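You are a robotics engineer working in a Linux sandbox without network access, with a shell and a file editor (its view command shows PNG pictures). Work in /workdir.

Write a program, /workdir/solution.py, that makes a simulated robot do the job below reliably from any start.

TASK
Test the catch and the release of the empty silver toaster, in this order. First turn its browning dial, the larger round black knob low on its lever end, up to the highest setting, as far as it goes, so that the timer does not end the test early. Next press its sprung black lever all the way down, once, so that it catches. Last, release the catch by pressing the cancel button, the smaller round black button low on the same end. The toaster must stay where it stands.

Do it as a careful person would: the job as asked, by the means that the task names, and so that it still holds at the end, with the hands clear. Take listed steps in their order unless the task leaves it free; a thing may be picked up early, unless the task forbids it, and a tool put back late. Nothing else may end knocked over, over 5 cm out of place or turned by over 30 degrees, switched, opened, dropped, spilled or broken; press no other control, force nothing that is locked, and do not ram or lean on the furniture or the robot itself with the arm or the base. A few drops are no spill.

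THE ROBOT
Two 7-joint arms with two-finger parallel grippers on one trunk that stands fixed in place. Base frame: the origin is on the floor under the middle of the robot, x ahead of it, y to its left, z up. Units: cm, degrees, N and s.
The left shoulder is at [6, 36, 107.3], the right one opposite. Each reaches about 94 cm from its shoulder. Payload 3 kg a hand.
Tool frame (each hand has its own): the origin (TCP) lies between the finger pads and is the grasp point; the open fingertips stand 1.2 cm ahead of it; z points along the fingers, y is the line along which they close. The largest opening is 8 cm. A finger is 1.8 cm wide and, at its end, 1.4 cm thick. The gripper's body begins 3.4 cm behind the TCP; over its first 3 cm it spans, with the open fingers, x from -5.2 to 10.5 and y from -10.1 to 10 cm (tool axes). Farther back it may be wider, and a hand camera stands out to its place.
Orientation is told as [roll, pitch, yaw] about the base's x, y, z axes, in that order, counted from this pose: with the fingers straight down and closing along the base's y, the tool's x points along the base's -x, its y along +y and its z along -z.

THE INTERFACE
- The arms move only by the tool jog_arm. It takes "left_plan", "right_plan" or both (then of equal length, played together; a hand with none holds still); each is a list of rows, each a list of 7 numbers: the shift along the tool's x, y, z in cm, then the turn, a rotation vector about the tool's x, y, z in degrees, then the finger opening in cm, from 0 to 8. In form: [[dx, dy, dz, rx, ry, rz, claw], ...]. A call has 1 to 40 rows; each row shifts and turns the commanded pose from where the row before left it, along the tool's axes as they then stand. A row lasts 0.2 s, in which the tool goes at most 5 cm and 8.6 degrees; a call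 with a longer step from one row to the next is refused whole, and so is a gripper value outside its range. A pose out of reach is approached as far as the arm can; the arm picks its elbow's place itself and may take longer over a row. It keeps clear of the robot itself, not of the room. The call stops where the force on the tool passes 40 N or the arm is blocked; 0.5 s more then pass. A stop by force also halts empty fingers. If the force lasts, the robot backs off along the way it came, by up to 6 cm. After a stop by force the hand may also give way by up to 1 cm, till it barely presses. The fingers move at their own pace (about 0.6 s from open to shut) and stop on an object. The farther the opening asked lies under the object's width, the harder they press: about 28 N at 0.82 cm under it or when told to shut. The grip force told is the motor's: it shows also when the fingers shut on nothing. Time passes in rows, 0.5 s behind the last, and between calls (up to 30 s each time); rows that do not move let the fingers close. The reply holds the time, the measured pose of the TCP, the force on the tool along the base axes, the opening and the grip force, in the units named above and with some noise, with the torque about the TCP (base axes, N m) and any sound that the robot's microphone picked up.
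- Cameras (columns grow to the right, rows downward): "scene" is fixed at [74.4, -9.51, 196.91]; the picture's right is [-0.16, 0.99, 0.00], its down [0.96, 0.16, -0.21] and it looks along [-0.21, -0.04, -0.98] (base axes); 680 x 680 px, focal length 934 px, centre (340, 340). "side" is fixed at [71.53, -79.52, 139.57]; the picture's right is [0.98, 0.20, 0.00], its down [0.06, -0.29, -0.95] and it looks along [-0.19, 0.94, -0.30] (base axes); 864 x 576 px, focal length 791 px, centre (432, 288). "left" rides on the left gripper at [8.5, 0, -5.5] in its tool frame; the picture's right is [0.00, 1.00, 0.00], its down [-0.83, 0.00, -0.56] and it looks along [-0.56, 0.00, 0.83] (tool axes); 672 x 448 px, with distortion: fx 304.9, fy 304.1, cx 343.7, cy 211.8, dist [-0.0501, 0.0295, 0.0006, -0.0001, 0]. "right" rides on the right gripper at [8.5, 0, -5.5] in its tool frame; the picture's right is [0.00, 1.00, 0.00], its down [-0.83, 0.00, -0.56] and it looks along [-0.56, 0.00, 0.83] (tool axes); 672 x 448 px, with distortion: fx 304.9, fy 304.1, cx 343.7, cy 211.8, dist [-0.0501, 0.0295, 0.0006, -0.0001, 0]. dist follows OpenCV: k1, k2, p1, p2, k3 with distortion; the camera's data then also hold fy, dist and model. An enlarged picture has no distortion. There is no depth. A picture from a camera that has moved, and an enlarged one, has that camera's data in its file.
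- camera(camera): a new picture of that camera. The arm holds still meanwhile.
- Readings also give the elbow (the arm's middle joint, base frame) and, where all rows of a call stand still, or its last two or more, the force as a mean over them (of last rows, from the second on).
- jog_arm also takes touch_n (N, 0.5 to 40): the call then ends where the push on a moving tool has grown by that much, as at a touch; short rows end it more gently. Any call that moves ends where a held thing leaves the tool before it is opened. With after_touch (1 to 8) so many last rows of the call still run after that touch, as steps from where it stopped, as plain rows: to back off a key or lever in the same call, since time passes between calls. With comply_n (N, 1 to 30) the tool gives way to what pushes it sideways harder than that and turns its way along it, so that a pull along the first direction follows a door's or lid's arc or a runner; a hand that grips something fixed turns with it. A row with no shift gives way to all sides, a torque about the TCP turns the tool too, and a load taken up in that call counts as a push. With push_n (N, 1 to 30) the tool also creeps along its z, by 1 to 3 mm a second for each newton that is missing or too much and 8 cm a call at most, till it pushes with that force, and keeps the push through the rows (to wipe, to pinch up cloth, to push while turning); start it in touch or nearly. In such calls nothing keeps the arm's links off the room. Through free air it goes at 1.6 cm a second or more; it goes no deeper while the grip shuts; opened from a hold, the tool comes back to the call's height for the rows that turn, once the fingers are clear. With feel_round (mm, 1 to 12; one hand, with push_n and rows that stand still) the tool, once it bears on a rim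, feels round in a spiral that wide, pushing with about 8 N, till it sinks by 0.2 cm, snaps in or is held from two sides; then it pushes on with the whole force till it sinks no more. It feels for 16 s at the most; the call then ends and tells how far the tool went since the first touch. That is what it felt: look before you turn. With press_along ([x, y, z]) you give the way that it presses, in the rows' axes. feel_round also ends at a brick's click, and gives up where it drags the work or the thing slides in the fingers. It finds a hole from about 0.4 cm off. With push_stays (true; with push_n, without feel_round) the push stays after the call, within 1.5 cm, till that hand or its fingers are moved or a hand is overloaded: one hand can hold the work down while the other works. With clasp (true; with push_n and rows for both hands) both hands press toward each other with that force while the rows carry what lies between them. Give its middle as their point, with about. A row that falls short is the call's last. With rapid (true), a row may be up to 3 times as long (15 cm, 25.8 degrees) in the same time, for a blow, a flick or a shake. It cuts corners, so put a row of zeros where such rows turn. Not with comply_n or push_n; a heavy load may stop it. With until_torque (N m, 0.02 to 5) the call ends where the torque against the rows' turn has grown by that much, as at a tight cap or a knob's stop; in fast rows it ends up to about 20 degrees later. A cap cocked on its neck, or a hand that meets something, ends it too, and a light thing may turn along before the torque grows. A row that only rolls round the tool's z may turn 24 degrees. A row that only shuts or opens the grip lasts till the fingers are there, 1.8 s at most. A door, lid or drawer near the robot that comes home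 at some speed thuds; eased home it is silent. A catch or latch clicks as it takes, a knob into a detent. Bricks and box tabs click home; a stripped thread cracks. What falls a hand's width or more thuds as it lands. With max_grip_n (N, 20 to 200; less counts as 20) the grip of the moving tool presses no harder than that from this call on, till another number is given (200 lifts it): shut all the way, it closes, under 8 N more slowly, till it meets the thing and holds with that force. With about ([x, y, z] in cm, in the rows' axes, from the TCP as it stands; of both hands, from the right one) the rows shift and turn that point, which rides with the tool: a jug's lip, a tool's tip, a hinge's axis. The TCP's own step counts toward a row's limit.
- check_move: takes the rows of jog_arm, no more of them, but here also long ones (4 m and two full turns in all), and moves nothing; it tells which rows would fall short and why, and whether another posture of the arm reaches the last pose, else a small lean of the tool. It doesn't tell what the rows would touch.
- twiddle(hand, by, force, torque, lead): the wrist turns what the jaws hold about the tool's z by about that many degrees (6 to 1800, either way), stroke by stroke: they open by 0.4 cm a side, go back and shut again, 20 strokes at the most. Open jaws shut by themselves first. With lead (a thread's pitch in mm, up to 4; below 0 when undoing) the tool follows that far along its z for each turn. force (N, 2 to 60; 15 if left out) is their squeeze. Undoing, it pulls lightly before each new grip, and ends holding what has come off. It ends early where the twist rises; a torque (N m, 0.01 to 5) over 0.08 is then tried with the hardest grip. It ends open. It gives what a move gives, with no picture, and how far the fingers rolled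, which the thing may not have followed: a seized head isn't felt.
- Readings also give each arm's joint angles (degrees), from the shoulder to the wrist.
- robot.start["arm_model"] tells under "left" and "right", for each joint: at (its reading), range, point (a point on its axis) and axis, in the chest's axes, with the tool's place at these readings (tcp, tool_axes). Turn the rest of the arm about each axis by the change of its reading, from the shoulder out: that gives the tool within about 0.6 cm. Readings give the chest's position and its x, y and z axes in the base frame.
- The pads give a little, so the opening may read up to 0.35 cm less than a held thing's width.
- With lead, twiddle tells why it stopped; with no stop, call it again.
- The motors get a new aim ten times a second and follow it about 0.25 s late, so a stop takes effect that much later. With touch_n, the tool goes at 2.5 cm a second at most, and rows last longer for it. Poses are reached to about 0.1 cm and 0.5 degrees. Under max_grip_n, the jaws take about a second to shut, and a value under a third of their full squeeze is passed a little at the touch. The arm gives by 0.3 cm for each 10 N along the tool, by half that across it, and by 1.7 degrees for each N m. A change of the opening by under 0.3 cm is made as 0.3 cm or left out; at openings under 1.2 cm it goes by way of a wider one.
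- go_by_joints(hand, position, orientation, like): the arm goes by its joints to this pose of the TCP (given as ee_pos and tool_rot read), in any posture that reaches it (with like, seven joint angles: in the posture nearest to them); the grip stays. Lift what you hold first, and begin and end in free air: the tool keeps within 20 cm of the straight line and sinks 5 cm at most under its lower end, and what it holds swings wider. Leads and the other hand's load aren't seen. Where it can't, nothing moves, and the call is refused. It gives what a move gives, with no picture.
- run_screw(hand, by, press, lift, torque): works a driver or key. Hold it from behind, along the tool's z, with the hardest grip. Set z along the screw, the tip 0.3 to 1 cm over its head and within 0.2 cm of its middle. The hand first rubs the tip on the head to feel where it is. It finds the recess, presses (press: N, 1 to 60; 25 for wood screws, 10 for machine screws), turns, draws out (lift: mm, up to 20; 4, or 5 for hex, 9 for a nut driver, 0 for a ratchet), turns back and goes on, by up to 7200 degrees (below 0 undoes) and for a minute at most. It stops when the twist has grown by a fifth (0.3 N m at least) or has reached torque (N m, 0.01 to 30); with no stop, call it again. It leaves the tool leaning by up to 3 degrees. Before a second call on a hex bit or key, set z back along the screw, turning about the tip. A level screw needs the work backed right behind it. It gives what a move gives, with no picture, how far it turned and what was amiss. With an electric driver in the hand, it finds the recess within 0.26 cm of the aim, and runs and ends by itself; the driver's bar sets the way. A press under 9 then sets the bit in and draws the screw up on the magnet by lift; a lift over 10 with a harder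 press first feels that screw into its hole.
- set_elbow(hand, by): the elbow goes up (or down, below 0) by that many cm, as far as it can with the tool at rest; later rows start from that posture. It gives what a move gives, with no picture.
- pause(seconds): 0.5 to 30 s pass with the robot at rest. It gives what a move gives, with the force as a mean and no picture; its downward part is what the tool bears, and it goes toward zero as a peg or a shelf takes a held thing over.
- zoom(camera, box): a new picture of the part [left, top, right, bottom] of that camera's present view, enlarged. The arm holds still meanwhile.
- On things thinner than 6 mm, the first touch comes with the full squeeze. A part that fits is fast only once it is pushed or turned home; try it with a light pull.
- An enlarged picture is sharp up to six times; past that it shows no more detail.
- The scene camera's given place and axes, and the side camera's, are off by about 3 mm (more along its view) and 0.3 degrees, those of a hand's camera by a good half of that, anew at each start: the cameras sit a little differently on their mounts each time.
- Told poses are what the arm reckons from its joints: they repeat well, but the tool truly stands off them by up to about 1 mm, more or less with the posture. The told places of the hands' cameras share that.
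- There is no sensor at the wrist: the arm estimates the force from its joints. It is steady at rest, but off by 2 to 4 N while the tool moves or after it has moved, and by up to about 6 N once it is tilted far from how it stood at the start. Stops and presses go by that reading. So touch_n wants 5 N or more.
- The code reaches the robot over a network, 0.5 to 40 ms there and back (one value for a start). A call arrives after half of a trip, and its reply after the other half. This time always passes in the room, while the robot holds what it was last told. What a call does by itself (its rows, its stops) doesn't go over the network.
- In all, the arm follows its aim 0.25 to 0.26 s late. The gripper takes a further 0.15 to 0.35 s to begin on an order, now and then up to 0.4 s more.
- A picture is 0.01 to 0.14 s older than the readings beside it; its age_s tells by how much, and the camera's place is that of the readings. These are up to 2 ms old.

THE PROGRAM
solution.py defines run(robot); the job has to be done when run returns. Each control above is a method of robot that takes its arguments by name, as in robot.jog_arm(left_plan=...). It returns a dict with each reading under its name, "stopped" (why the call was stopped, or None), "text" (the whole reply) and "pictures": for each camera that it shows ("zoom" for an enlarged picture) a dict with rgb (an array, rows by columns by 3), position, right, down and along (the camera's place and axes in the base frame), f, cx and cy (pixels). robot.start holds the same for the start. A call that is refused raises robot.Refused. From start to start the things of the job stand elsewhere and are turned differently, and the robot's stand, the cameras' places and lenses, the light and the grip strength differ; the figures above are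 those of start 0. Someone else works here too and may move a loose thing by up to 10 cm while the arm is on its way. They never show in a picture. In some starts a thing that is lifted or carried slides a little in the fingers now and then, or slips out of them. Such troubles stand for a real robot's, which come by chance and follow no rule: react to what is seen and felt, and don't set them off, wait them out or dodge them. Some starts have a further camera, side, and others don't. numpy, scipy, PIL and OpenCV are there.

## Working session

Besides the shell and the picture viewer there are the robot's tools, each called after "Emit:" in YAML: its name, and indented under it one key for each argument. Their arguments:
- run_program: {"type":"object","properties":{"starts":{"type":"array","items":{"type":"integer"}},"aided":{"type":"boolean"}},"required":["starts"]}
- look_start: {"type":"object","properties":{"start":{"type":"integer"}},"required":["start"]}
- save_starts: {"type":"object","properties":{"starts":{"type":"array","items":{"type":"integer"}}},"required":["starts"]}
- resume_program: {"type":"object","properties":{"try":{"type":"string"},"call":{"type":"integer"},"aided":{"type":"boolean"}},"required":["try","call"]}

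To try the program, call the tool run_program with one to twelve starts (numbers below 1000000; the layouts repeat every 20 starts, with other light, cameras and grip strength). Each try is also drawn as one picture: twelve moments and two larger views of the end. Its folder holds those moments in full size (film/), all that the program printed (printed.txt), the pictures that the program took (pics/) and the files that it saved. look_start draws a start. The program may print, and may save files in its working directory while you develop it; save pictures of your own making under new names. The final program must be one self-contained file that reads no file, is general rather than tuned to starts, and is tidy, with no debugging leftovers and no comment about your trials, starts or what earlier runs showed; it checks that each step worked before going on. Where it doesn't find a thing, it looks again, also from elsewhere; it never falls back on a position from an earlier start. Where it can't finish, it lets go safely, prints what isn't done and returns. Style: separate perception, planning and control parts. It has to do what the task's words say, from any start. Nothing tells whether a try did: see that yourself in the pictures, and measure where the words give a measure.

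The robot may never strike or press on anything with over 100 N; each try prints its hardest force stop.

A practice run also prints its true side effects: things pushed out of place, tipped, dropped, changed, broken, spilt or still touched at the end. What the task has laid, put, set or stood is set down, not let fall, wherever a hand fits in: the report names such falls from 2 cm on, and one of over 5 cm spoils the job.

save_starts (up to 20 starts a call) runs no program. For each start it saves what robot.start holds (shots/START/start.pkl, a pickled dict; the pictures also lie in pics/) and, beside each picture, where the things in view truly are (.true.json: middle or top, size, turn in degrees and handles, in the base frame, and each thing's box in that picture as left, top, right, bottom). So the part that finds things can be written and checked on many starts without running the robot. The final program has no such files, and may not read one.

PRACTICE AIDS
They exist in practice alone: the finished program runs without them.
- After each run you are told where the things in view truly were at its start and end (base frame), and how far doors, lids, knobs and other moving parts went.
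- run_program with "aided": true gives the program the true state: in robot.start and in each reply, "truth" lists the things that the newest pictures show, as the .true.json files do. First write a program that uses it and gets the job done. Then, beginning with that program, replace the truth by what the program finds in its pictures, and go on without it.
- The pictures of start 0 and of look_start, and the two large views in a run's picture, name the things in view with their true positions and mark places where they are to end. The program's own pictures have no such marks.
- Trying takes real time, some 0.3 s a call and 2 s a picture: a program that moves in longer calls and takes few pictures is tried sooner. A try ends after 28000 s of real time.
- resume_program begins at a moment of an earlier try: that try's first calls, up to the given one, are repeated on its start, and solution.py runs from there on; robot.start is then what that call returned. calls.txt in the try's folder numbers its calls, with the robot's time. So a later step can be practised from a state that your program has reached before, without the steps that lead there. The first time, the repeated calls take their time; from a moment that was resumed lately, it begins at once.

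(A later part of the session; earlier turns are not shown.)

```bash
cd /workdir && wc -l main.py && cat main.py
```

```text
756 main.py
"""Test a toaster's catch and release: dial up to its stop, lever down, cancel.

One hand does the job and watches it with its own camera. Units are cm, degrees and N.
The toaster's frame has its origin on the lever end, midway between the dial and the
cancel button; x points into the toaster, y to the left as seen from that end, z up.
"""
import itertools
import math
from typing import NamedTuple

import cv2
import numpy as np
from scipy.ndimage import map_coordinates, uniform_filter1d
from scipy.spatial.transform import Rotation

X, Y, Z = np.eye(3)


class Trouble(Exception):
    """Something did not go as planned; the step may be tried again."""


class GiveUp(Exception):
    """Trying again would not be the job as it was asked."""


def turn(axis, degrees):
    return Rotation.from_rotvec(math.radians(degrees) * axis).as_matrix()


def turn_between(axes, other):
    """The rotation vector (radians, in the first axes) that leads to the other axes."""
    return Rotation.from_matrix(axes.T @ other).as_rotvec()


class Pose(NamedTuple):
    position: np.ndarray
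    axes: np.ndarray

    def towards(self, other, share):
        swing = Rotation.from_rotvec(share * turn_between(self.axes, other.axes))
        return Pose(self.position + share * (other.position - self.position),
                    self.axes @ swing.as_matrix())

    def apart(self, other):
        """Distance and angle to the other pose."""
        return (np.linalg.norm(other.position - self.position),
                math.degrees(np.linalg.norm(turn_between(self.axes, other.axes))))


# ------------------------------------------------------------------ the toaster's shape

DIAL, DIAL_RADIUS, DIAL_HEIGHT = -3.0 * Y, 1.15, 1.08
DIAL_HIGHEST = 250.0  # the pointer at the last numeral, clockwise from straight up
BUTTON, BUTTON_RADIUS, BUTTON_HEIGHT = 3.0 * Y, 0.65, 0.41
BUTTON_TRAVEL = 0.2
LEVER_LOW, LEVER_HIGH = np.array([-2.46, -1.68, 11.43]), np.array([-0.21, 1.68, 12.48])
LEVER_ROUNDING = 0.37
LEVER_TRAVEL = 7.6


def box_corners(low, high):
    return np.array(list(itertools.product(*zip(low, high))), float)


def knob_points(foot, radius, height, chamfer):
    angle = np.linspace(0, 2 * np.pi, 40, endpoint=False)
    circle = np.outer(np.cos(angle), Y) + np.outer(np.sin(angle), Z)
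    profile = (0, radius), (height - chamfer, radius), (height, radius - chamfer)
    return np.vstack([foot - h * X + r * circle for h, r in profile])


def rounded_box_points(low, high, radius):
    octant = np.array(list(itertools.product(range(4), repeat=3))[1:], float)
    octant /= np.linalg.norm(octant, axis=1, keepdims=True)
    corners = box_corners(low + radius, high - radius)
    signs = box_corners(-np.ones(3), np.ones(3))
    return np.vstack([c + radius * s * octant for c, s in zip(corners, signs)])


# The black parts of the lever end, each as the points of a convex body.
BLACK_PARTS = {
    "dial": knob_points(DIAL, DIAL_RADIUS, DIAL_HEIGHT, 0.14),
    "button": knob_points(BUTTON, BUTTON_RADIUS, BUTTON_HEIGHT, 0.06),
    "slot": box_corners((-0.12, -0.36, 3.43), (0.1, 0.36, 12.2)),
    "lever": rounded_box_points(LEVER_LOW, LEVER_HIGH, LEVER_ROUNDING),
    "plinth": box_corners((0, -6, -3.3), (0.1, 6, -2.25)),
}


class Toaster(NamedTuple):
    """The toaster's frame in the base frame, and how far its lever is down."""
    x: float
    y: float
    z: float
    yaw: float
    travel: float

    @property
    def origin(self):
        return np.array(self[:3])

    @property
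    def axes(self):
        return turn(Z, self.yaw)

    def place(self, points):
        return self.origin + points @ self.axes.T

    def place_part(self, name, points):
        return self.place(points - self.travel * Z if name == "lever" else points)

    def place_pose(self, position, axes):
        return Pose(self.place(position), self.axes @ axes)


# --------------------------------------------------------------------------- perception

FITTED_PARTS = ("dial", "button", "slot", "lever")
EDGE_NOISE = 0.15  # generous, as neighbouring edge points err alike

# How far a fit may stray from its guess (x, y, z, yaw, travel), and the camera from its
# told mount (shift, then rotation vector in radians, both in the camera's axes).
FREE = (5.0, 5.0, 5.0, 20.0, 1.0)
ON_COUNTER = (2.0, 2.0, 0.05, 3.0, 1.0)
ACROSS_VIEW = (0.01, 0.5, 0.5, 0.01, 0.01)
MOUNT_FREE = (0.25,) * 3 + (0.003,) * 3
MOUNT_FIXED = (1e-6,) * 6


class Picture:
    """A grey picture without distortion, and the camera that took it."""

    def __init__(self, data):
        self.focal = np.array([data["f"], data.get("fy", data["f"])])
        self.centre = np.array([data["cx"], data["cy"]]) - 0.5
        self.position = np.asarray(data["position"], float)
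        self.axes = np.column_stack([data["right"], data["down"], data["along"]])
        grey = data["rgb"].astype(np.float32).mean(axis=2)
        if "dist" in data:
            matrix = np.diag([*self.focal, 1.0])
            matrix[:2, 2] = self.centre
            grey = cv2.undistort(grey, matrix, np.asarray(data["dist"], float))
        self.grey = cv2.GaussianBlur(grey, (0, 0), 0.8)

    def camera(self, mount):
        return Pose(self.position + self.axes @ mount[:3],
                    self.axes @ Rotation.from_rotvec(mount[3:]).as_matrix())

    def project(self, points, mount):
        position, axes = self.camera(mount)
        seen = (points - position) @ axes
        return self.centre + self.focal * seen[..., :2] / np.maximum(seen[..., 2:], 1.0)

    def pixels_per_cm(self, point):
        return self.focal[0] / max((point - self.position) @ self.axes[:, 2], 1.0)

    def sample(self, pixels):
        """The brightness at these pixels; NaN outside the picture."""
        return map_coordinates(self.grey, [pixels[..., 1], pixels[..., 0]], order=1, cval=np.nan)


class Edges(NamedTuple):
    """Points on a part's outline, and where one picture shows them."""
    picture: Picture
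    part: str
    points: np.ndarray
    normals: np.ndarray
    pixels: np.ndarray
    expected: int

    def misfit(self, toaster, mount):
        """How far the model's outline lies outside the seen one, in cm."""
        model = self.picture.project(toaster.place_part(self.part, self.points), mount)
        across = ((model - self.pixels) * self.normals).sum(axis=1)
        return across / self.picture.pixels_per_cm(toaster.origin)

    def share_matched(self, toaster, mount):
        allowed = max(0.08, 1.0 / self.picture.pixels_per_cm(toaster.origin))
        return (np.abs(self.misfit(toaster, mount)) < allowed).sum() / max(self.expected, 15)


class Sighting(NamedTuple):
    toaster: Toaster
    edges: list


def outline_points(points, pixels, count=60):
    """Evenly spread points on a convex body's outline, and its outward normals in the picture."""
    start = cv2.convexHull(pixels.astype(np.float32), returnPoints=False)[:, 0]
    end = np.roll(start, -1)
    sides = pixels[end] - pixels[start]
    lengths = np.linalg.norm(sides, axis=1)
    run_up = np.cumsum(lengths)
    spread = (np.arange(count) + 0.5) / count * run_up[-1]
    side = np.searchsorted(run_up, spread)
    left = ((run_up[side] - spread) / lengths[side])[:, None]
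    normals = np.column_stack([sides[side, 1], -sides[side, 0]]) / lengths[side, None]
    return left * points[start[side]] + (1 - left) * points[end[side]], normals


def find_edges(picture, toaster, mount, parts, reach):
    """Seek the step from black to silver within reach (cm) of each part's outline."""
    scale = picture.pixels_per_cm(toaster.origin)
    shown = {name: picture.project(toaster.place_part(name, points), mount)
             for name, points in BLACK_PARTS.items()}
    hulls = {name: cv2.convexHull(pixels.astype(np.float32)) for name, pixels in shown.items()}
    offsets = np.arange(-reach * scale - 1.5, reach * scale + 1.5, 0.5)
    found = []
    for part in parts:
        points, normals = outline_points(BLACK_PARTS[part], shown[part])
        pixels = picture.project(toaster.place_part(part, points), mount)
        others = [hull for name, hull in hulls.items() if name != part]
        on_silver = np.array([all(cv2.pointPolygonTest(hull, pixel, True) < -0.15 * scale
                                  for hull in others) for pixel in map(tuple, pixels.tolist())])
        profiles = picture.sample(pixels[:, None] + normals[:, None] * offsets[:, None])
        rise = np.nan_to_num(np.gradient(profiles, axis=1))
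        peak = rise[:, 1:-1].argmax(axis=1) + 1
        before, at, after = (rise[np.arange(len(peak)), peak + k] for k in (-1, 0, 1))
        between = np.clip(0.5 * (after - before) / np.maximum(2 * at - before - after, 1e-6), -1, 1)
        pixels = pixels + normals * (offsets[peak] + 0.5 * between)[:, None]
        keep = on_silver & (at > 0.025 * picture.sample(pixels))
        found.append(Edges(picture, part, points[keep], normals[keep], pixels[keep], on_silver.sum()))
    return found


def solve(edges, guess, mount, slack, mount_slack=MOUNT_FIXED, outlier=0.04):
    """The toaster and camera mount that fit the edges best (robust Gauss-Newton)."""
    prior, slack = np.r_[guess, mount], np.r_[slack, mount_slack]

    def misfit(state):
        return np.concatenate([e.misfit(Toaster(*state[:5]), state[5:]) for e in edges])

    state = prior.copy()
    for _ in range(5):
        error = misfit(state)
        slope = np.column_stack([(misfit(state + step) - error) / 1e-3
                                 for step in np.diag(1e-3 * slack)])
        weighted = slope.T / (1 + (error / outlier) ** 2) / EDGE_NOISE ** 2
        state -= slack * np.linalg.solve(weighted @ slope + np.eye(len(state)),
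                                         weighted @ error + (state - prior) / slack)
    return Toaster(*state[:5]), state[5:]


def fit(picture, guess, mount, slack, parts=FITTED_PARTS):
    """Fit the parts' outlines to a picture. None unless each of them is plainly there."""
    toaster = guess
    for reach in (0.6, 0.4, 0.25, 0.15):
        edges = find_edges(picture, toaster, mount, parts, reach)
        toaster, _ = solve(edges, toaster, mount, slack, outlier=reach / 4)
    if min(e.share_matched(toaster, mount) for e in edges) < 0.55:
        return None
    return Sighting(toaster, edges)


def with_lever_as_seen(picture, toaster, mount):
    """The toaster with its lever at the height where the picture is darkest."""
    inside = box_corners(LEVER_LOW + LEVER_ROUNDING, LEVER_HIGH - LEVER_ROUNDING)
    travels = np.linspace(0, LEVER_TRAVEL, 39)
    points = toaster.place(inside - travels[:, None, None] * Z)
    brightness = np.nan_to_num(picture.sample(picture.project(points, mount)), nan=255)
    return toaster._replace(travel=travels[brightness.mean(axis=1).argmin()])


def dark_spots(picture, count=40):
    """Pixels that could be the cancel button: dark, and brighter all round."""
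    logs = np.log(picture.grey + 5)
    strength = np.zeros_like(logs)
    for distance in (15, 21, 29, 40, 55):
        radius = picture.focal[0] * BUTTON_RADIUS / distance
        smooth = cv2.GaussianBlur(logs, (0, 0), 0.35 * radius)
        shifts = [(round(1.7 * radius * math.cos(a)), round(1.7 * radius * math.sin(a)))
                  for a in np.arange(12) * math.pi / 6]
        around = np.min([np.roll(smooth, shift, (0, 1)) for shift in shifts], axis=0)
        strength = np.maximum(strength, around - smooth)
    peaks = (strength > 0.1) & (strength == cv2.dilate(strength, np.ones((9, 9))))
    rows, columns = np.nonzero(peaks)
    best = np.argsort(-strength[rows, columns])[:count]
    return np.column_stack([columns[best], rows[best]])


def contrast_pairs():
    """Pairs of a black and a silver point near it on the lever end, wherever the lever is."""
    pairs = []
    for way in (Y, -Y, Z):
        pairs.append((DIAL - 0.5 * X + 0.7 * way, DIAL - 0.5 * X + 1.7 * way))
        pairs.append((DIAL - 0.5 * X, DIAL - 0.5 * X + 2.6 * way))
        pairs.append((BUTTON - 0.2 * X, BUTTON + 1.3 * way))
    pairs += [(z * Z, z * Z + side * Y) for z in (6.5, 8.0, 9.5) for side in (-0.9, 0.9)]
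    pairs += [(y * Y - 2.7 * Z, y * Y - 1.8 * Z) for y in (0.0, 1.5)]
    pairs += [(3.8 * Z, z * Z) for z in (2.6, 1.5)]
    return np.array(pairs)


def rough_guesses(picture, mount, count=4):
    """Try each dark spot as the cancel button, at every distance and turn; the likeliest first."""
    position, axes = picture.camera(mount)
    pairs, distances = contrast_pairs(), np.geomspace(12, 75, 75)
    guesses = []
    for spot in dark_spots(picture):
        ray = axes @ np.append((spot - picture.centre) / picture.focal, 1)
        for yaw in np.arange(-45, 46, 7.5):
            turned = turn(Z, yaw)
            origins = position + np.outer(distances, ray) - turned @ (BUTTON - 0.2 * X)
            points = origins[:, None, None] + pairs @ turned.T
            logs = np.log(picture.sample(picture.project(points, mount)) + 5)
            scores = np.nan_to_num(np.tanh((logs[..., 1] - logs[..., 0]) / 0.6)).mean(axis=1)
            guesses.append((scores.max(), Toaster(*origins[scores.argmax()], yaw, 0.0)))
    return [toaster for _, toaster in sorted(guesses, reverse=True)[:count]]


def track(picture, guess, mount, slack):
    """Fit the toaster near where it is believed to be, with its lever anywhere."""
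    return fit(picture, with_lever_as_seen(picture, guess, mount), mount, slack)


def search(picture, mount):
    """Find the toaster's lever end anywhere in a picture, or return None."""
    sightings = (track(picture, guess, mount, FREE) for guess in rough_guesses(picture, mount))
    return next(filter(None, sightings), None)


def read_dial(picture, toaster, mount):
    """The angle of the dial's white pointer, clockwise from straight up; None if it isn't seen."""
    angles = np.radians(np.arange(360))
    ways = np.outer(np.cos(angles), Z) - np.outer(np.sin(angles), Y)
    points = DIAL - DIAL_HEIGHT * X + np.linspace(0.5, 0.9, 5)[:, None, None] * ways
    ring = picture.sample(picture.project(toaster.place(points), mount)).mean(axis=0)
    ring = uniform_filter1d(np.nan_to_num(ring), 9, mode="wrap")
    peak, black = ring.argmax(), np.median(ring)
    if ring[peak] < 1.3 * black + 3:
        return None
    near = peak + np.arange(-25, 26)
    weights = np.maximum(ring[near % 360] - (ring[peak] + black) / 2, 0)
    return (np.average(near, weights=weights) + 45) % 360 - 45


# ----------------------------------------------------------------------------- planning

FINGERS_DOWN = np.diag([-1.0, 1.0, -1.0])
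SIDES = {"left": 1.0, "right": -1.0}
FINGERTIP_UPPER = np.array([-0.9, 0.0, 1.2])  # a fingertip's two edges, in the tool frame
FINGERTIP_LOWER = np.array([0.9, 0.0, 1.2])
WIDE_OPEN = 8.0

# Views of the lever end (tilt, roll, yaw, distance). Together they tell the camera's
# mounting error from the toaster's place.
FRONT_VIEW = (50, 0, 0, 20)
OTHER_VIEWS = ((50, 0, 25, 19), (48, 18, 0, 19), (50, 0, -25, 19), (48, -20, 0, 19))
< truncated lines 352-424 >
...ton, with the button this far in."""
    axes = hand_axes(*BUTTON_LEAN)
    return toaster.place_pose(BUTTON + (depth - BUTTON_HEIGHT) * X - axes @ BUTTON_FINGER, axes)


def backed_off(toaster, pose, clear=7.0):
    """The pose drawn straight back until the hand is clear of the lever end."""
    inward = toaster.axes @ X
    depth = (pose.position - toaster.origin) @ inward
    return Pose(pose.position - max(depth + clear, 0.0) * inward, pose.axes)


# ------------------------------------------------------------------------------ control

FAST, CAREFUL, SLOW, CREEP = 2.5, 0.5, 0.12, 0.05  # cm a row
ROW_TURN, MAX_ROWS = 6.0, 40
TOUCH = 8.0
ELBOW_OVER_SHOULDER = 9.0  # a low elbow keeps the tilted wrist away from its limits


class Hand:
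    """One arm with its gripper and camera. Rows add up, so it keeps track of the pose commanded."""

    def __init__(self, robot, side):
        self.robot, self.side, self.reply = robot, side, robot.start
        self.aim, self.opening = self.pose, min(self.read("finger_gap"), WIDE_OPEN)
        self.start_picture = Picture(robot.start["pictures"][side])
        position, axes = self.pose
        self.camera = Pose((self.start_picture.position - position) @ axes,
                           axes.T @ self.start_picture.axes)

    def read(self, name):
        return self.reply[f"{self.side}_{name}"]

    @property
    def pose(self):
        turned = Rotation.from_euler("xyz", self.read("tool_rot"), degrees=True).as_matrix()
        return Pose(np.array(self.read("ee_pos"), float), turned @ FINGERS_DOWN)

    @property
    def force(self):
        return np.array(self.read("contact_force"), float)

    def heard(self, sound):
        return any(line.startswith("heard") and sound in line
                   for line in self.reply["text"].splitlines())

    def _jog(self, rows, **limits):
        self.reply = self.robot.jog_arm(**{f"{self.side}_plan": rows}, **limits)

    def follow(self, path, step, **limits):
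        """Go through these poses. Returns False if a touch or a force stopped the hand."""
        rows = []
        for goal in path:
            distance, angle = self.aim.apart(goal)
            for left in range(max(math.ceil(distance / step), math.ceil(angle / ROW_TURN), 1), 0, -1):
                here, self.aim = self.aim, self.aim.towards(goal, 1 / left)
                shift = (self.aim.position - here.position) @ here.axes
                swing = np.degrees(turn_between(here.axes, self.aim.axes))
                rows.append([*shift.tolist(), *swing.tolist(), self.opening])
        for first in range(0, len(rows), MAX_ROWS):
            self._jog(rows[first:first + MAX_ROWS], **limits)
            if self.reply["stopped"]:
                self.aim = self.pose
                return False
        return True

    def move(self, *path, step=FAST, **limits):
        """Go through free air, and make sure of arriving."""
        for _ in range(3):
            if not self.follow(path, step, **limits):
                raise Trouble(f"the {self.side} hand was stopped: {self.reply['stopped']}")
            distance, angle = self.pose.apart(path[-1])
            if distance < 0.3 and angle < 1.5:
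                self.aim = self.aim.towards(self.pose, 0.4)  # wears off any lasting offset
                return
            self.aim, path = self.pose, path[-1:]
        raise Trouble(f"the {self.side} hand does not reach {path[-1].position.round(1)}")

    def set_opening(self, opening):
        """Move the fingers alone. Returns the gap that they come to."""
        if opening != self.opening:
            self.opening = opening
            self._jog([[0.0] * 6 + [opening]] * 2)
        return self.read("finger_gap")

    def lower_elbow(self):
        excess = self.read("elbow")[2] - self.reply["chest position"][2] - ELBOW_OVER_SHOULDER
        if excess > 7.0:
            self.reply = self.robot.set_elbow(hand=self.side, by=-excess)
            self.aim = self.pose

    def look(self):
        return Picture(self.robot.camera(camera=self.side)["pictures"][self.side])

    def look_closely(self, points):
        """An enlarged picture of these points (base frame)."""
        lens, (position, axes) = self.start_picture, self.pose
        seen = ((points - position) @ axes - self.camera.position) @ self.camera.axes
        pixels = lens.centre + lens.focal * seen[:, :2] / np.maximum(seen[:, 2:], 1.0)
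        size = np.array(lens.grey.shape[::-1])
        low = np.clip(pixels.min(axis=0), 0, size - 60)
        high = np.clip(pixels.max(axis=0), low + 60, size)
        reply = self.robot.zoom(camera=self.side, box=[int(v) for v in (*low, *high)])
        return Picture(reply["pictures"]["zoom"])


# ------------------------------------------------------------------------------ the job

LEVER_END = box_corners((-2.5, -5.0, -2.8), (0.0, 5.0, 13.5))
TRIES = 4


class ToasterTest:
    """The steps of the job. Each looks first, acts, and looks again to see that it worked."""

    def __init__(self, robot):
        self.robot = robot
        self.hands = {side: Hand(robot, side) for side in SIDES}
        self.hand = self.hands["right"]
        self.mount = np.zeros(6)
        self.toaster = None
        self.lost = True
        self.dial_angle = None
        self.dial_at_stop = self.lever_pressed = self.cancel_pressed = False

    def attempt(self, step):
        """Carry out a step; after trouble, draw back, find the toaster anew and try again."""
        for tries_left in reversed(range(TRIES)):
            try:
                if self.lost:
                    self.find_toaster()
                return step()
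            except Trouble as trouble:
                if not tries_left:
                    raise
                print(f"Trying again: {trouble}.")
                self.draw_back()
                self.lost = True

    def draw_back(self):
        """Let go, and take the hand straight back from the toaster."""
        if self.hand.opening < DIAL_OPEN:
            self.hand.set_opening(DIAL_OPEN)
        if self.toaster is not None:
            self.hand.follow([backed_off(self.toaster, self.hand.aim)], 2 * CAREFUL)

    def retire(self):
        self.draw_back()
        self.hand.follow([survey_poses(self.hand.side)[0]], FAST)

    # Looking

    def survey(self, side):
        """With this hand, and the other out of the way, look over the counter for the toaster."""
        if self.hand.side != side:
            self.retire()
            self.mount = np.zeros(6)
        self.hand = self.hands[side]
        for other in set(SIDES) - {side}:
            self.hands[other].move(rest_pose(other))
        self.hand.opening = WIDE_OPEN
        for pose in survey_poses(side):
            self.hand.move(pose)
            sighting = search(self.hand.look(), self.mount)
            if sighting:
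                self.toaster = sighting.toaster
                return
        raise Trouble("the toaster is not to be seen")

    def picture_from(self, view):
        self.hand.opening = WIDE_OPEN
        self.hand.move(view_pose(self.toaster, self.hand.camera, *view))
        if view == FRONT_VIEW:
            self.hand.lower_elbow()
        return self.hand.look_closely(self.toaster.place(LEVER_END))

    def find_toaster(self):
        """Find the toaster, then measure its place and the camera's mount from several sides."""
        self.survey(self.hand.side)
        if best_side(self.toaster) != self.hand.side:
            self.survey(best_side(self.toaster))
        edges = []
        for view in (FRONT_VIEW, *OTHER_VIEWS):
            picture = self.picture_from(view)
            sighting = track(picture, self.toaster, self.mount, FREE) or search(picture, self.mount)
            if not sighting:
                raise Trouble("the toaster is not where it was")
            self.toaster = sighting.toaster
            edges += sighting.edges
        toaster, mount = solve(edges, self.toaster, np.zeros(6), FREE, MOUNT_FREE, outlier=0.5)
        toaster, mount = solve(edges, toaster, mount, FREE, MOUNT_FREE)
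        if min(e.share_matched(toaster, mount) for e in edges) < 0.3:
            raise Trouble("the views of the toaster do not agree")
        self.toaster, self.mount, self.lost = toaster, mount, False
        print(f"Toaster at {toaster.origin.round(2)}, turned by {toaster.yaw:.1f} degrees.")

    def inspect(self):
        """From the front, note where the toaster, its lever and its dial are now."""
        picture = self.picture_from(FRONT_VIEW)
        sighting = track(picture, self.toaster, self.mount, ON_COUNTER)
        if not sighting:
            raise Trouble("the toaster is not where it was")
        self.toaster = sighting.toaster
        self.dial_angle = read_dial(picture, self.toaster, self.mount)

    def sight_knob(self, part, centre):
        """From close by, make sure that the dial or the button is where the hand expects it."""
        picture = self.hand.look_closely(self.toaster.place(centre + box_corners((-1, -2.5, -2.5), (0, 2.5, 2.5))))
        sighting = fit(picture, self.toaster, self.mount, ACROSS_VIEW, [part])
        if not sighting or np.linalg.norm(sighting.toaster.origin - self.toaster.origin) > 0.4:
            raise Trouble(f"the {part} is not where it was")
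        return picture, sighting.toaster

    def pointer_angle(self):
        angle = read_dial(*self.sight_knob("dial", DIAL), self.mount)
        if angle is None:
            raise Trouble("the dial's pointer is not to be seen")
        return angle

    # The dial

    def turn_dial(self):
        hand, toaster = self.hand, self.toaster
        hand.opening = DIAL_OPEN
        hand.move(dial_pose(toaster, -DIAL_ROLL, 2 * STANDOFF))
        hand.move(dial_pose(toaster, -DIAL_ROLL, STANDOFF), step=CAREFUL, touch_n=TOUCH)
        angle = self.pointer_angle()
        hand.move(dial_pose(toaster, -DIAL_ROLL, 1.4), step=CAREFUL, touch_n=TOUCH)
        hand.move(dial_pose(toaster, -DIAL_ROLL), step=SLOW, touch_n=TOUCH)
        for grip in DIAL_GRIPS:
            while True:
                stroke, past_stop = dial_stroke(angle)
                self.stroke_dial(stroke, grip)
                before, angle = angle, self.pointer_angle()
                print(f"Dial turned from {before:.0f} to {angle:.0f} degrees.")
                if past_stop and angle > DIAL_HIGHEST - 4:
                    return self.draw_back()
                if angle - before < stroke / 3:
                    break
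        raise GiveUp(f"the dial turns no further than {angle:.0f} degrees")

    def stroke_dial(self, stroke, grip):
        """Grip the dial, roll the hand about its axis, let go and roll back."""
        hand, start, end = self.hand, -DIAL_ROLL, stroke - DIAL_ROLL
        if abs(hand.set_opening(grip) - 2 * DIAL_RADIUS) > 0.3 or hand.read("finger_force") < 3:
            raise Trouble("the fingers did not get hold of the dial")
        if not hand.follow(dial_arc(self.toaster, start, end), CAREFUL, until_torque=1.0):
            raise Trouble("the hand met something while turning the dial")
        if hand.set_opening(DIAL_OPEN) < DIAL_OPEN - 0.6:
            raise Trouble("the fingers did not let go of the dial")
        hand.move(*dial_arc(self.toaster, end, start), step=CAREFUL, until_torque=1.0)

    def set_dial(self):
        self.turn_dial()
        self.inspect()
        if self.dial_angle is None or self.dial_angle < DIAL_HIGHEST - 8:
            raise Trouble("the dial is not seen at its highest setting")

    # The lever

    def press_lever(self):
        """Push the lever to the end of its slot, and lift the fingers off the way they came."""
        hand, toaster = self.hand, self.toaster
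        above = lever_pose(toaster, -1.2)
        hand.opening = 0.0
        hand.move(lever_pose(toaster, -1.2, STANDOFF + 1))
        hand.move(above, step=CAREFUL, touch_n=TOUCH)
        if not hand.follow([lever_pose(toaster, LEVER_TRAVEL - 1.0)], CAREFUL, touch_n=2 * TOUCH):
            raise Trouble("the lever does not go down freely")
        free = hand.force[2]
        for beyond in (0.35, 0.55, 0.75):
            hand.follow([lever_pose(toaster, LEVER_TRAVEL + beyond)], SLOW, touch_n=2 * TOUCH)
            if hand.force[2] - free > 5.0:
                self.lever_pressed = True
                break
        hand.follow([lever_pose(toaster, LEVER_TRAVEL - 1.0)], CAREFUL)
        hand.move(above, lever_pose(toaster, -1.2, STANDOFF + 1), step=2 * CAREFUL)

    def catch_lever(self):
        if not self.lever_pressed and self.toaster.travel < LEVER_TRAVEL - 0.5:
            self.press_lever()
        self.inspect()
        print(f"Lever {self.toaster.travel:.1f} cm down.")
        if self.toaster.travel < LEVER_TRAVEL - 0.5:
            if self.lever_pressed:
                raise GiveUp("the lever went all the way down but the catch does not hold it")
            raise Trouble("the lever did not go all the way down")

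    # The cancel button

    def press_cancel(self):
        """Push the button until the lever is heard to spring up or the button is felt at its end."""
        hand, toaster = self.hand, self.toaster
        inward = toaster.axes @ X
        hand.opening = WIDE_OPEN
        hand.move(button_pose(toaster, -2 * STANDOFF))
        hand.move(button_pose(toaster, -STANDOFF), step=CAREFUL, touch_n=TOUCH)
        self.sight_knob("button", BUTTON)
        hand.move(button_pose(toaster, -0.6), step=CAREFUL, touch_n=TOUCH)
        free = hand.force @ inward
        self.cancel_pressed = True
        for beyond in (0.0, 0.12, 0.24, 0.36):
            went = hand.follow([button_pose(toaster, BUTTON_TRAVEL + beyond)], CREEP, touch_n=TOUCH)
            if not went or hand.heard("pop") or free - hand.force @ inward > TOUCH:
                break
        self.draw_back()

    def release_lever(self):
        if self.toaster.travel > 0.5:
            self.press_cancel()
        elif not self.cancel_pressed:
            raise GiveUp("the lever came up before the cancel button was pressed")
        self.inspect()
        print(f"Lever {abs(self.toaster.travel):.1f} cm down.")
        if self.toaster.travel > 0.5:
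            raise Trouble("the lever did not come up")


def run(robot):
    test = ToasterTest(robot)
    to_do = [("turn the dial to its highest setting", test.set_dial),
             ("press the lever down until it catches", test.catch_lever),
             ("release the catch with the cancel button", test.release_lever)]
    try:
        while to_do:
            test.attempt(to_do[0][1])
            to_do.pop(0)
        print("Done: the lever caught, and the cancel button released it.")
    except (Trouble, GiveUp, robot.Refused) as reason:
        print(f"Not done: {'; '.join(name for name, _ in to_do)}. Reason: {reason}.")
    try:
        test.retire()
    except robot.Refused as reason:
        print(f"The hand could not be drawn back: {reason}.")
```

```bash
cd /workdir && cat off1.py && cat clear.py && ls runs runs/006_start0 && cat solution.py | head -150
```

```text
import pickle,time,numpy as np
import main as M
np.set_printoptions(precision=2,suppress=True,linewidth=170)
o=pickle.load(open('runs/006_start0/views.pkl','rb'))
m=np.zeros(6); E=[]
for k in ['survey_full','survey','v0_full','v0','v1','v2','v3','down','end','v1_full','v2_full','down_full']:
    t=time.time(); p=M.Picture(o[k][0]); g=M.rough_guesses(p,m); t1=time.time(); s=M.search(p,m)
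    print(k,np.array(g[0]),s and (np.array(s.toaster),np.array([e.share_matched(s.toaster,m) for e in s.edges]),round(M.read_dial(p,s.toaster,m) or -1,1)),round(t1-t,2),round(time.time()-t1,2))
    if k in('v0','v1','v2','v3'): E+=s.edges; T=s.toaster
T,m=M.solve(E,T,m,M.FREE,M.MOUNT_FREE,outlier=.5); T,m=M.solve(E,T,m,M.FREE,M.MOUNT_FREE)
print(np.array(T),m[:3],np.degrees(m[3:]),np.array([e.share_matched(T,m) for e in E]))
for k in ['v4','dial0','dial1','dial2','dial3']:
    p=M.Picture(o[k][0]); s=M.fit(p,T,m,M.ACROSS_VIEW,['dial']); print(k,s and (np.array(s.toaster),s.edges[0].share_matched(s.toaster,m),M.read_dial(p,s.toaster,m)))
p=M.Picture(o['btn'][0]); s=M.fit(p,T._replace(travel=7.5),m,M.ACROSS_VIEW,['button']); print(s and (np.array(s.toaster),s.edges[0].share_matched(s.toaster,m)))
for k in ['v0','down','end']:
    p=M.Picture(o[k][0]); s=M.track(p,T,m,M.ON_COUNTER); print(k,s and (np.array(s.toaster),M.read_dial(p,s.toaster,m)))
from base import *
from scipy.spatial import ConvexHull
import itertools
def surf(V,h=0.25):
    V=np.array(V,float); H=ConvexHull(V); P=[]
    for s in H.simplices:
        a,b,c=V[s]; n=int(max(np.linalg.norm(a-b),np.linalg.norm(a-c),np.linalg.norm(c-b))/h)+1
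        i,j=np.meshgrid(np.arange(n+1),np.arange(n+1)); m=i+j<=n
        P.append(a+np.outer(i[m]/n,b-a)+np.outer(j[m]/n,c-a))
    P=np.vstack(P); _,k=np.unique(np.round(P/h*1.3),axis=0,return_index=True)
    return np.vstack([V,P[k]])
S=(-1,1)
body=surf([(sx*x,sy*y,z) for sx in S for sy in S for x,y,z in ((1.6,9.5,-3.4),(1.9,10.2,-4.3),(2.7,10,-9.5),(3.2,3,-9.5),(2.6,9,-11))],0.35)
box=surf([(x,y,z) for x in(-2.9,-5.2) for y in(-1.8,1.8) for z in(-4.5,-8.1)])
al=np.array([-.56,0,.83]);dn=np.array([-.83,0,-.56]); cc=np.array([8.5,0,-5.5])-1.3*al
cam=surf([cc+1.25*(a*al+b*dn)+[0,1.25*c,0] for a in S for b in S for c in S])
wrist=surf([(4.6*np.cos(t),4.6*np.sin(t),z) for t in np.arange(0,6.28,0.3) for z in(-11,-26)],1.0)
tip=surf([(sx*x,y,z) for sx in S for y in(0,1.35) for x,z in((0.9,-0.6),(0.9,0.95),(0.65,1.2))])
shank=surf([(sx*x,y,z) for sx in S for x,y,z in((0.9,0.5,-0.6),(0.9,1.35,-0.6),(1.05,2.5,-2.3),(1.05,2.5,-3.4),(1.05,1,-3.4))])
def finger(P,gap,s): return (P+[0,gap/2,0])*[1,s,1]
def sbox(P,c,h,r=0):
    q=np.abs(P-c)-(np.array(h)-r); return np.linalg.norm(np.maximum(q,0),axis=1)+np.minimum(q.max(1),0)-r
def scyl(P,y,r,x0):
    q=np.c_[np.hypot(P[:,1]-y,P[:,2])-r,x0-P[:,0]]; return np.linalg.norm(np.maximum(q,0),axis=1)+np.minimum(q.max(1),0)
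def shell(P):
    q=np.c_[4-P[:,0],np.abs(P[:,1])-4.2]; d=np.linalg.norm(np.maximum(q,0),axis=1)+np.minimum(q.max(1),0)-4
    q=np.c_[d,P[:,2]-15.4]; return np.linalg.norm(np.maximum(q,0),axis=1)+np.minimum(q.max(1),0)
def obst(lever):
    lo,hi={'up':(11.5,12.5),'path':(3.9,12.5)}.get(lever,(0,0))
    O={'counter':lambda P:P[:,2]+3.8,'shell':shell,'dial':lambda P:scyl(P,-3,1.12,-1.15),'button':lambda P:scyl(P,3,.62,-.45)}
    if hi: O['lever']=lambda P:sbox(P,[-1.3,0,(lo+hi)/2],[1.3,1.6,(hi-lo)/2],0.25)
    return O
def clearance(p,R,gap,lever,skip=()):
    parts={'body':body,'box':box,'cam':cam,'wrist':wrist,'tip+':finger(tip,gap,1),'tip-':finger(tip,gap,-1),'sh+':finger(shank,gap,1),'sh-':finger(shank,gap,-1)}
    res=[]
    for n,P in parts.items():
        W=P@R.T+p
        for m,f in obst(lever).items():
            if (n,m) in skip: continue
            res.append((round(float(f(W).min()),2),n,m))
    return sorted(res)
def ori(tilt,up=False,roll=0,yaw=0):
    R=rpy2R([0,tilt-90,0])
    if up: R=R@rot([0,0,1],180)
    return rot([0,0,1],yaw)@rot([1,0,0],roll)@R
if __name__=='__main__':
    print('dial')
    sk=[(a,b) for a in('tip+','tip-','sh+','sh-') for b in('dial','shell')]
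    for tilt in(44,47,50,53):
      for roll in(0,-20,20,-25,25):
        R=ori(tilt); W=finger(tip,2.2,1)@R.T; k=W[:,0].max()
        p=np.array([-0.2-k,0,0.3]); Q=rot([1,0,0],roll)
        print(tilt,roll,p.round(2),clearance(Q@p+[0,-3,0],Q@R,3.4,'up',sk)[:3])
    print('button')
    out=[]
    for up,tilts in((False,(42,45,48,51)),(True,(20,25,30,35))):
      for tilt,roll,yaw,gap in itertools.product(tilts,(-20,-10,0,10,20),(-35,-25,-15,-5,5,15),(0,3,5.5,8)):
        R=ori(tilt,up,roll,yaw); s=1 if up else -1
        T=finger(tip,gap,s)
        if gap==0: T=np.vstack([T,finger(tip,0,-s)])
        W=T@R.T; lead=W[W[:,0]>W[:,0].max()-0.1].mean(0); lead[0]=W[:,0].max()
        p=np.array([-0.25,3,0])-lead
        nm='tip+' if s>0 else 'tip-'
        sk=[(nm,'button'),(nm,'shell')]+([('tip+','button'),('tip-','button'),('tip+','shell'),('tip-','shell')] if gap==0 else [])
        out.append((up,clearance(p,R,gap,'path',sk)[:3],tilt,roll,yaw,gap))
    for up in(False,True):
        for o in sorted([o for o in out if o[0]==up],key=lambda o:-o[1][0][0])[:8]: print(o)
runs:
002_start0
003_start0
004_start0
005_start0
006_start0

runs/006_start0:
calls.txt
film
film.png
pics
printed.txt
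solution.py
views.pkl
import math, pickle
import numpy as np
from scipy.spatial.transform import Rotation as Rot
R0 = np.diag([-1.0, 1.0, -1.0])
def rpy2R(rpy): return Rot.from_euler('xyz', rpy, degrees=True).as_matrix() @ R0
def R2rpy(R): return Rot.from_matrix(R @ R0).as_euler('xyz', degrees=True)
def unit(v): v=np.asarray(v,float); return v/np.linalg.norm(v)
def frame(z, xhint):
    z=unit(z); x=np.asarray(xhint,float); x=unit(x-z*(x@z)); return np.column_stack([x,np.cross(z,x),z])
def rot(axis,deg): return Rot.from_rotvec(unit(axis)*math.radians(deg)).as_matrix()
class Arm:
    def __init__(s, robot, hand):
        s.robot=robot; s.hand=hand; s.last=robot.start; s.gap=8.0; s.aim=s.pose()
    def pose(s): return np.array(s.last[s.hand+'_ee_pos']), rpy2R(s.last[s.hand+'_tool_rot'])
    def rows(s, pts, gap=None, step=3.0, turn=7.0):
        p,R=s.aim; rows=[]
        if gap is not None: s.gap=gap
        for p1,R1 in pts:
            p1=np.asarray(p1,float)
            rv=Rot.from_matrix(R.T@R1).as_rotvec()
            n=max(1,math.ceil(np.linalg.norm(p1-p)/step),math.ceil(np.degrees(np.linalg.norm(rv))/turn))
            d=(p1-p)/n
            for i in range(n):
                rows.append([*map(float,R.T@d),*map(float,np.degrees(rv/n)),s.gap])
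                R=R@Rot.from_rotvec(rv/n).as_matrix()
            p=p1
        s.aim=(p,R)
        return rows
    def jog(s, rows, **kw):
        s.last=s.robot.jog_arm(**{s.hand+'_plan':rows},**kw)
        if s.last['stopped']: s.aim=s.pose()
        return s.last
    def move(s, p, R, gap=None, step=3.0, turn=7.0, **kw):
        rows=s.rows([(p,R)],gap,step,turn)
        for i in range(0,len(rows),40):
            r=s.jog(rows[i:i+40],**kw)
            if r['stopped']: break
        s.say(); return r
    def joints(s,p,R,like=None):
        kw={} if like is None else {'like':like}
        s.last=s.robot.go_by_joints(hand=s.hand,position=[float(v) for v in p],orientation=[float(v) for v in R2rpy(R)],**kw); s.say(); return s.last
    def say(s,tag=''):
        r=s.last;h=s.hand
        p,R=s.pose(); e=np.degrees(Rot.from_matrix(R@s.aim[1].T).as_rotvec())
        print(tag,'t',r['time'],r[h+'_ee_pos'],'err',(p-s.aim[0]).round(2),e.round(1),'F',r[h+'_contact_force'],'T',r[h+'_torque'],'gap',r[h+'_finger_gap'],r[h+'_finger_force'],'q',[round(v) for v in r[h+'_joint angles']],r['stopped'] or '', [l for l in r['text'].split('\n') if not l.startswith(('left_','right_','time','chest','right joints','left joints'))] or '')
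def proj(c,P):
    d=np.asarray(P,float)-c['position']; z=d@c['along']
    return np.array([c['cx']+c['f']*(d@c['right'])/z, c['cy']+c['f']*(d@c['down'])/z])
def ori(tilt,roll=0,yaw=0): return rot([0,0,1],yaw)@rot([1,0,0],roll)@rpy2R([0,tilt-90,0])
def truth(r,name): return [t for t in r['truth'] if t['name']==name][0]
def run(robot):
    a=Arm(robot,'right'); l=Arm(robot,'left'); out={}
    D=np.array(truth(robot.start,'toaster browning dial')['pivot']); O=D+[0,3,0]; out['O']=O
    def snap(name,pts):
        c=robot.camera(camera='right')['pictures']['right']; out[name+'_full']=(c,a.pose())
        U=np.array([proj(c,O+p) for p in pts]); lo=np.maximum(U.min(0),0); hi=np.minimum(U.max(0),[672,448])
        r=robot.zoom(camera='right',box=[int(lo[0]),int(lo[1]),int(hi[0]),int(hi[1])]); out[name]=(r['pictures']['zoom'],a.pose())
        print([(t['name'][8:],t.get('now'),t['centre']) for t in r['truth'] if t['name'].startswith('toaster') and 'cord' not in t['name']], r['text'][-60:])
    ALL=[(-1,-5,-2),(-1,5,-2),(-3,-5,14),(-3,5,14)]; LOW=[(-1,-6,-2),(-1,5,-2),(-1,-6,5),(-1,5,5)]
    l.move([45,34,134],rpy2R([0,0,0]))
    a.move([56,-5,120],ori(55)); snap('survey',ALL)
    def view(tilt,roll,yaw,dist,at=(0,0,5)):
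        R=ori(tilt,roll,yaw); al=R@np.array([-.56,0,.83]); return O+at-dist*al-R@np.array([8.5,0,-5.5]),R
    a.move(*view(52,0,0,22))
    a.last=robot.set_elbow(hand='right',by=116-a.last['right_elbow'][2]); a.say('elbow'); snap('v0',ALL)
    a.move(*view(50,0,28,18)); snap('v1',ALL)
    a.move(*view(50,0,-25,18)); snap('v2',ALL)
    def pose(roll,back=0):
        Q=rot([1,0,0],roll); return D+Q@[-1.6-back,0,0.3],Q@ori(47)
    a.move(*view(48,20,0,18,(0,-1,4))); snap('v3',ALL)
    a.move(*pose(-20,5)); snap('v4',LOW)
    def look():
        r=robot.camera(camera='right'); print([(t['name'][8:],t.get('now'),t['centre']) for t in r['truth'] if t['name'].startswith('toaster') and 'cord' not in t['name']], [x for x in r['text'].split('\n') if 'heard' in x])
    def roll(r0,r1,back,gap,step=5,**kw):
        n=math.ceil(abs(r1-r0)/step)
        a.jog(a.rows([pose(r0+(r1-r0)*(i+1)/n,back) for i in range(n)],gap),**kw); a.say(f'roll {r1}')
    a.move(*pose(-20,1.5),step=0.5,gap=3.6)
    a.move(*pose(-20,0),step=0.1,touch_n=6)
    for k in range(4):
        a.jog([[0,0,0,0,0,0,2.0]]*2); a.say('grip')
        if k<3: roll(-20,20,0,2.0)
        else:
            roll(-20,0,0,2.0)
            for r in (0,5,10,15): roll(r,r+5,0,2.0,step=2); look()
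        a.jog([[0,0,0,0,0,0,3.4]]); a.say('open')
        roll(20,-20 if k<3 else 0,0,3.4)
        snap(f'dial{k}',[(-1,-6,-2.5),(-1,0,2.5),(-1,-6,2.5),(-1,0,-2.5)])
    a.move(*pose(0,4),step=1)
    R=ori(42)
    a.move(O+[-7,0,15.5],R,gap=0)
    top=O+[-1.9,0,12.5+1.45]
    a.move(top+[0,0,1.0],R,step=1)
    a.move(top-[0,0,6.6],R,step=0.5,touch_n=12)
    a.move(top-[0,0,7.9],R,step=0.08,touch_n=8)
    a.move(top-[0,0,6.0],R,step=0.5)
    a.move(top-[5,0,5.0],R,step=1)
    a.move(*view(48,0,0,18),gap=8); snap('down',ALL)
    R=ori(43,17,-8); tip=np.array([-0.9,-4.35,1.2]); B=O+[-0.45,3,0]
    a.move(B-R@tip-[4,0,0],R); snap('btn',LOW)
    a.move(B-R@tip-[0.6,0,0],R,step=0.5); snap('btn2',LOW)
    for d in (-0.2,0,0.1,0.2,0.3,0.4,0.5):
        r=a.move(B-R@tip+[d,0,0],R,step=0.04,touch_n=8); print(d); look()
        if r['stopped']: break
    a.move(B-R@tip-[4,0,0],R,step=0.5)
    a.move(*view(48,0,0,18)); snap('end',ALL)
    pickle.dump(out,open('views.pkl','wb'))
```

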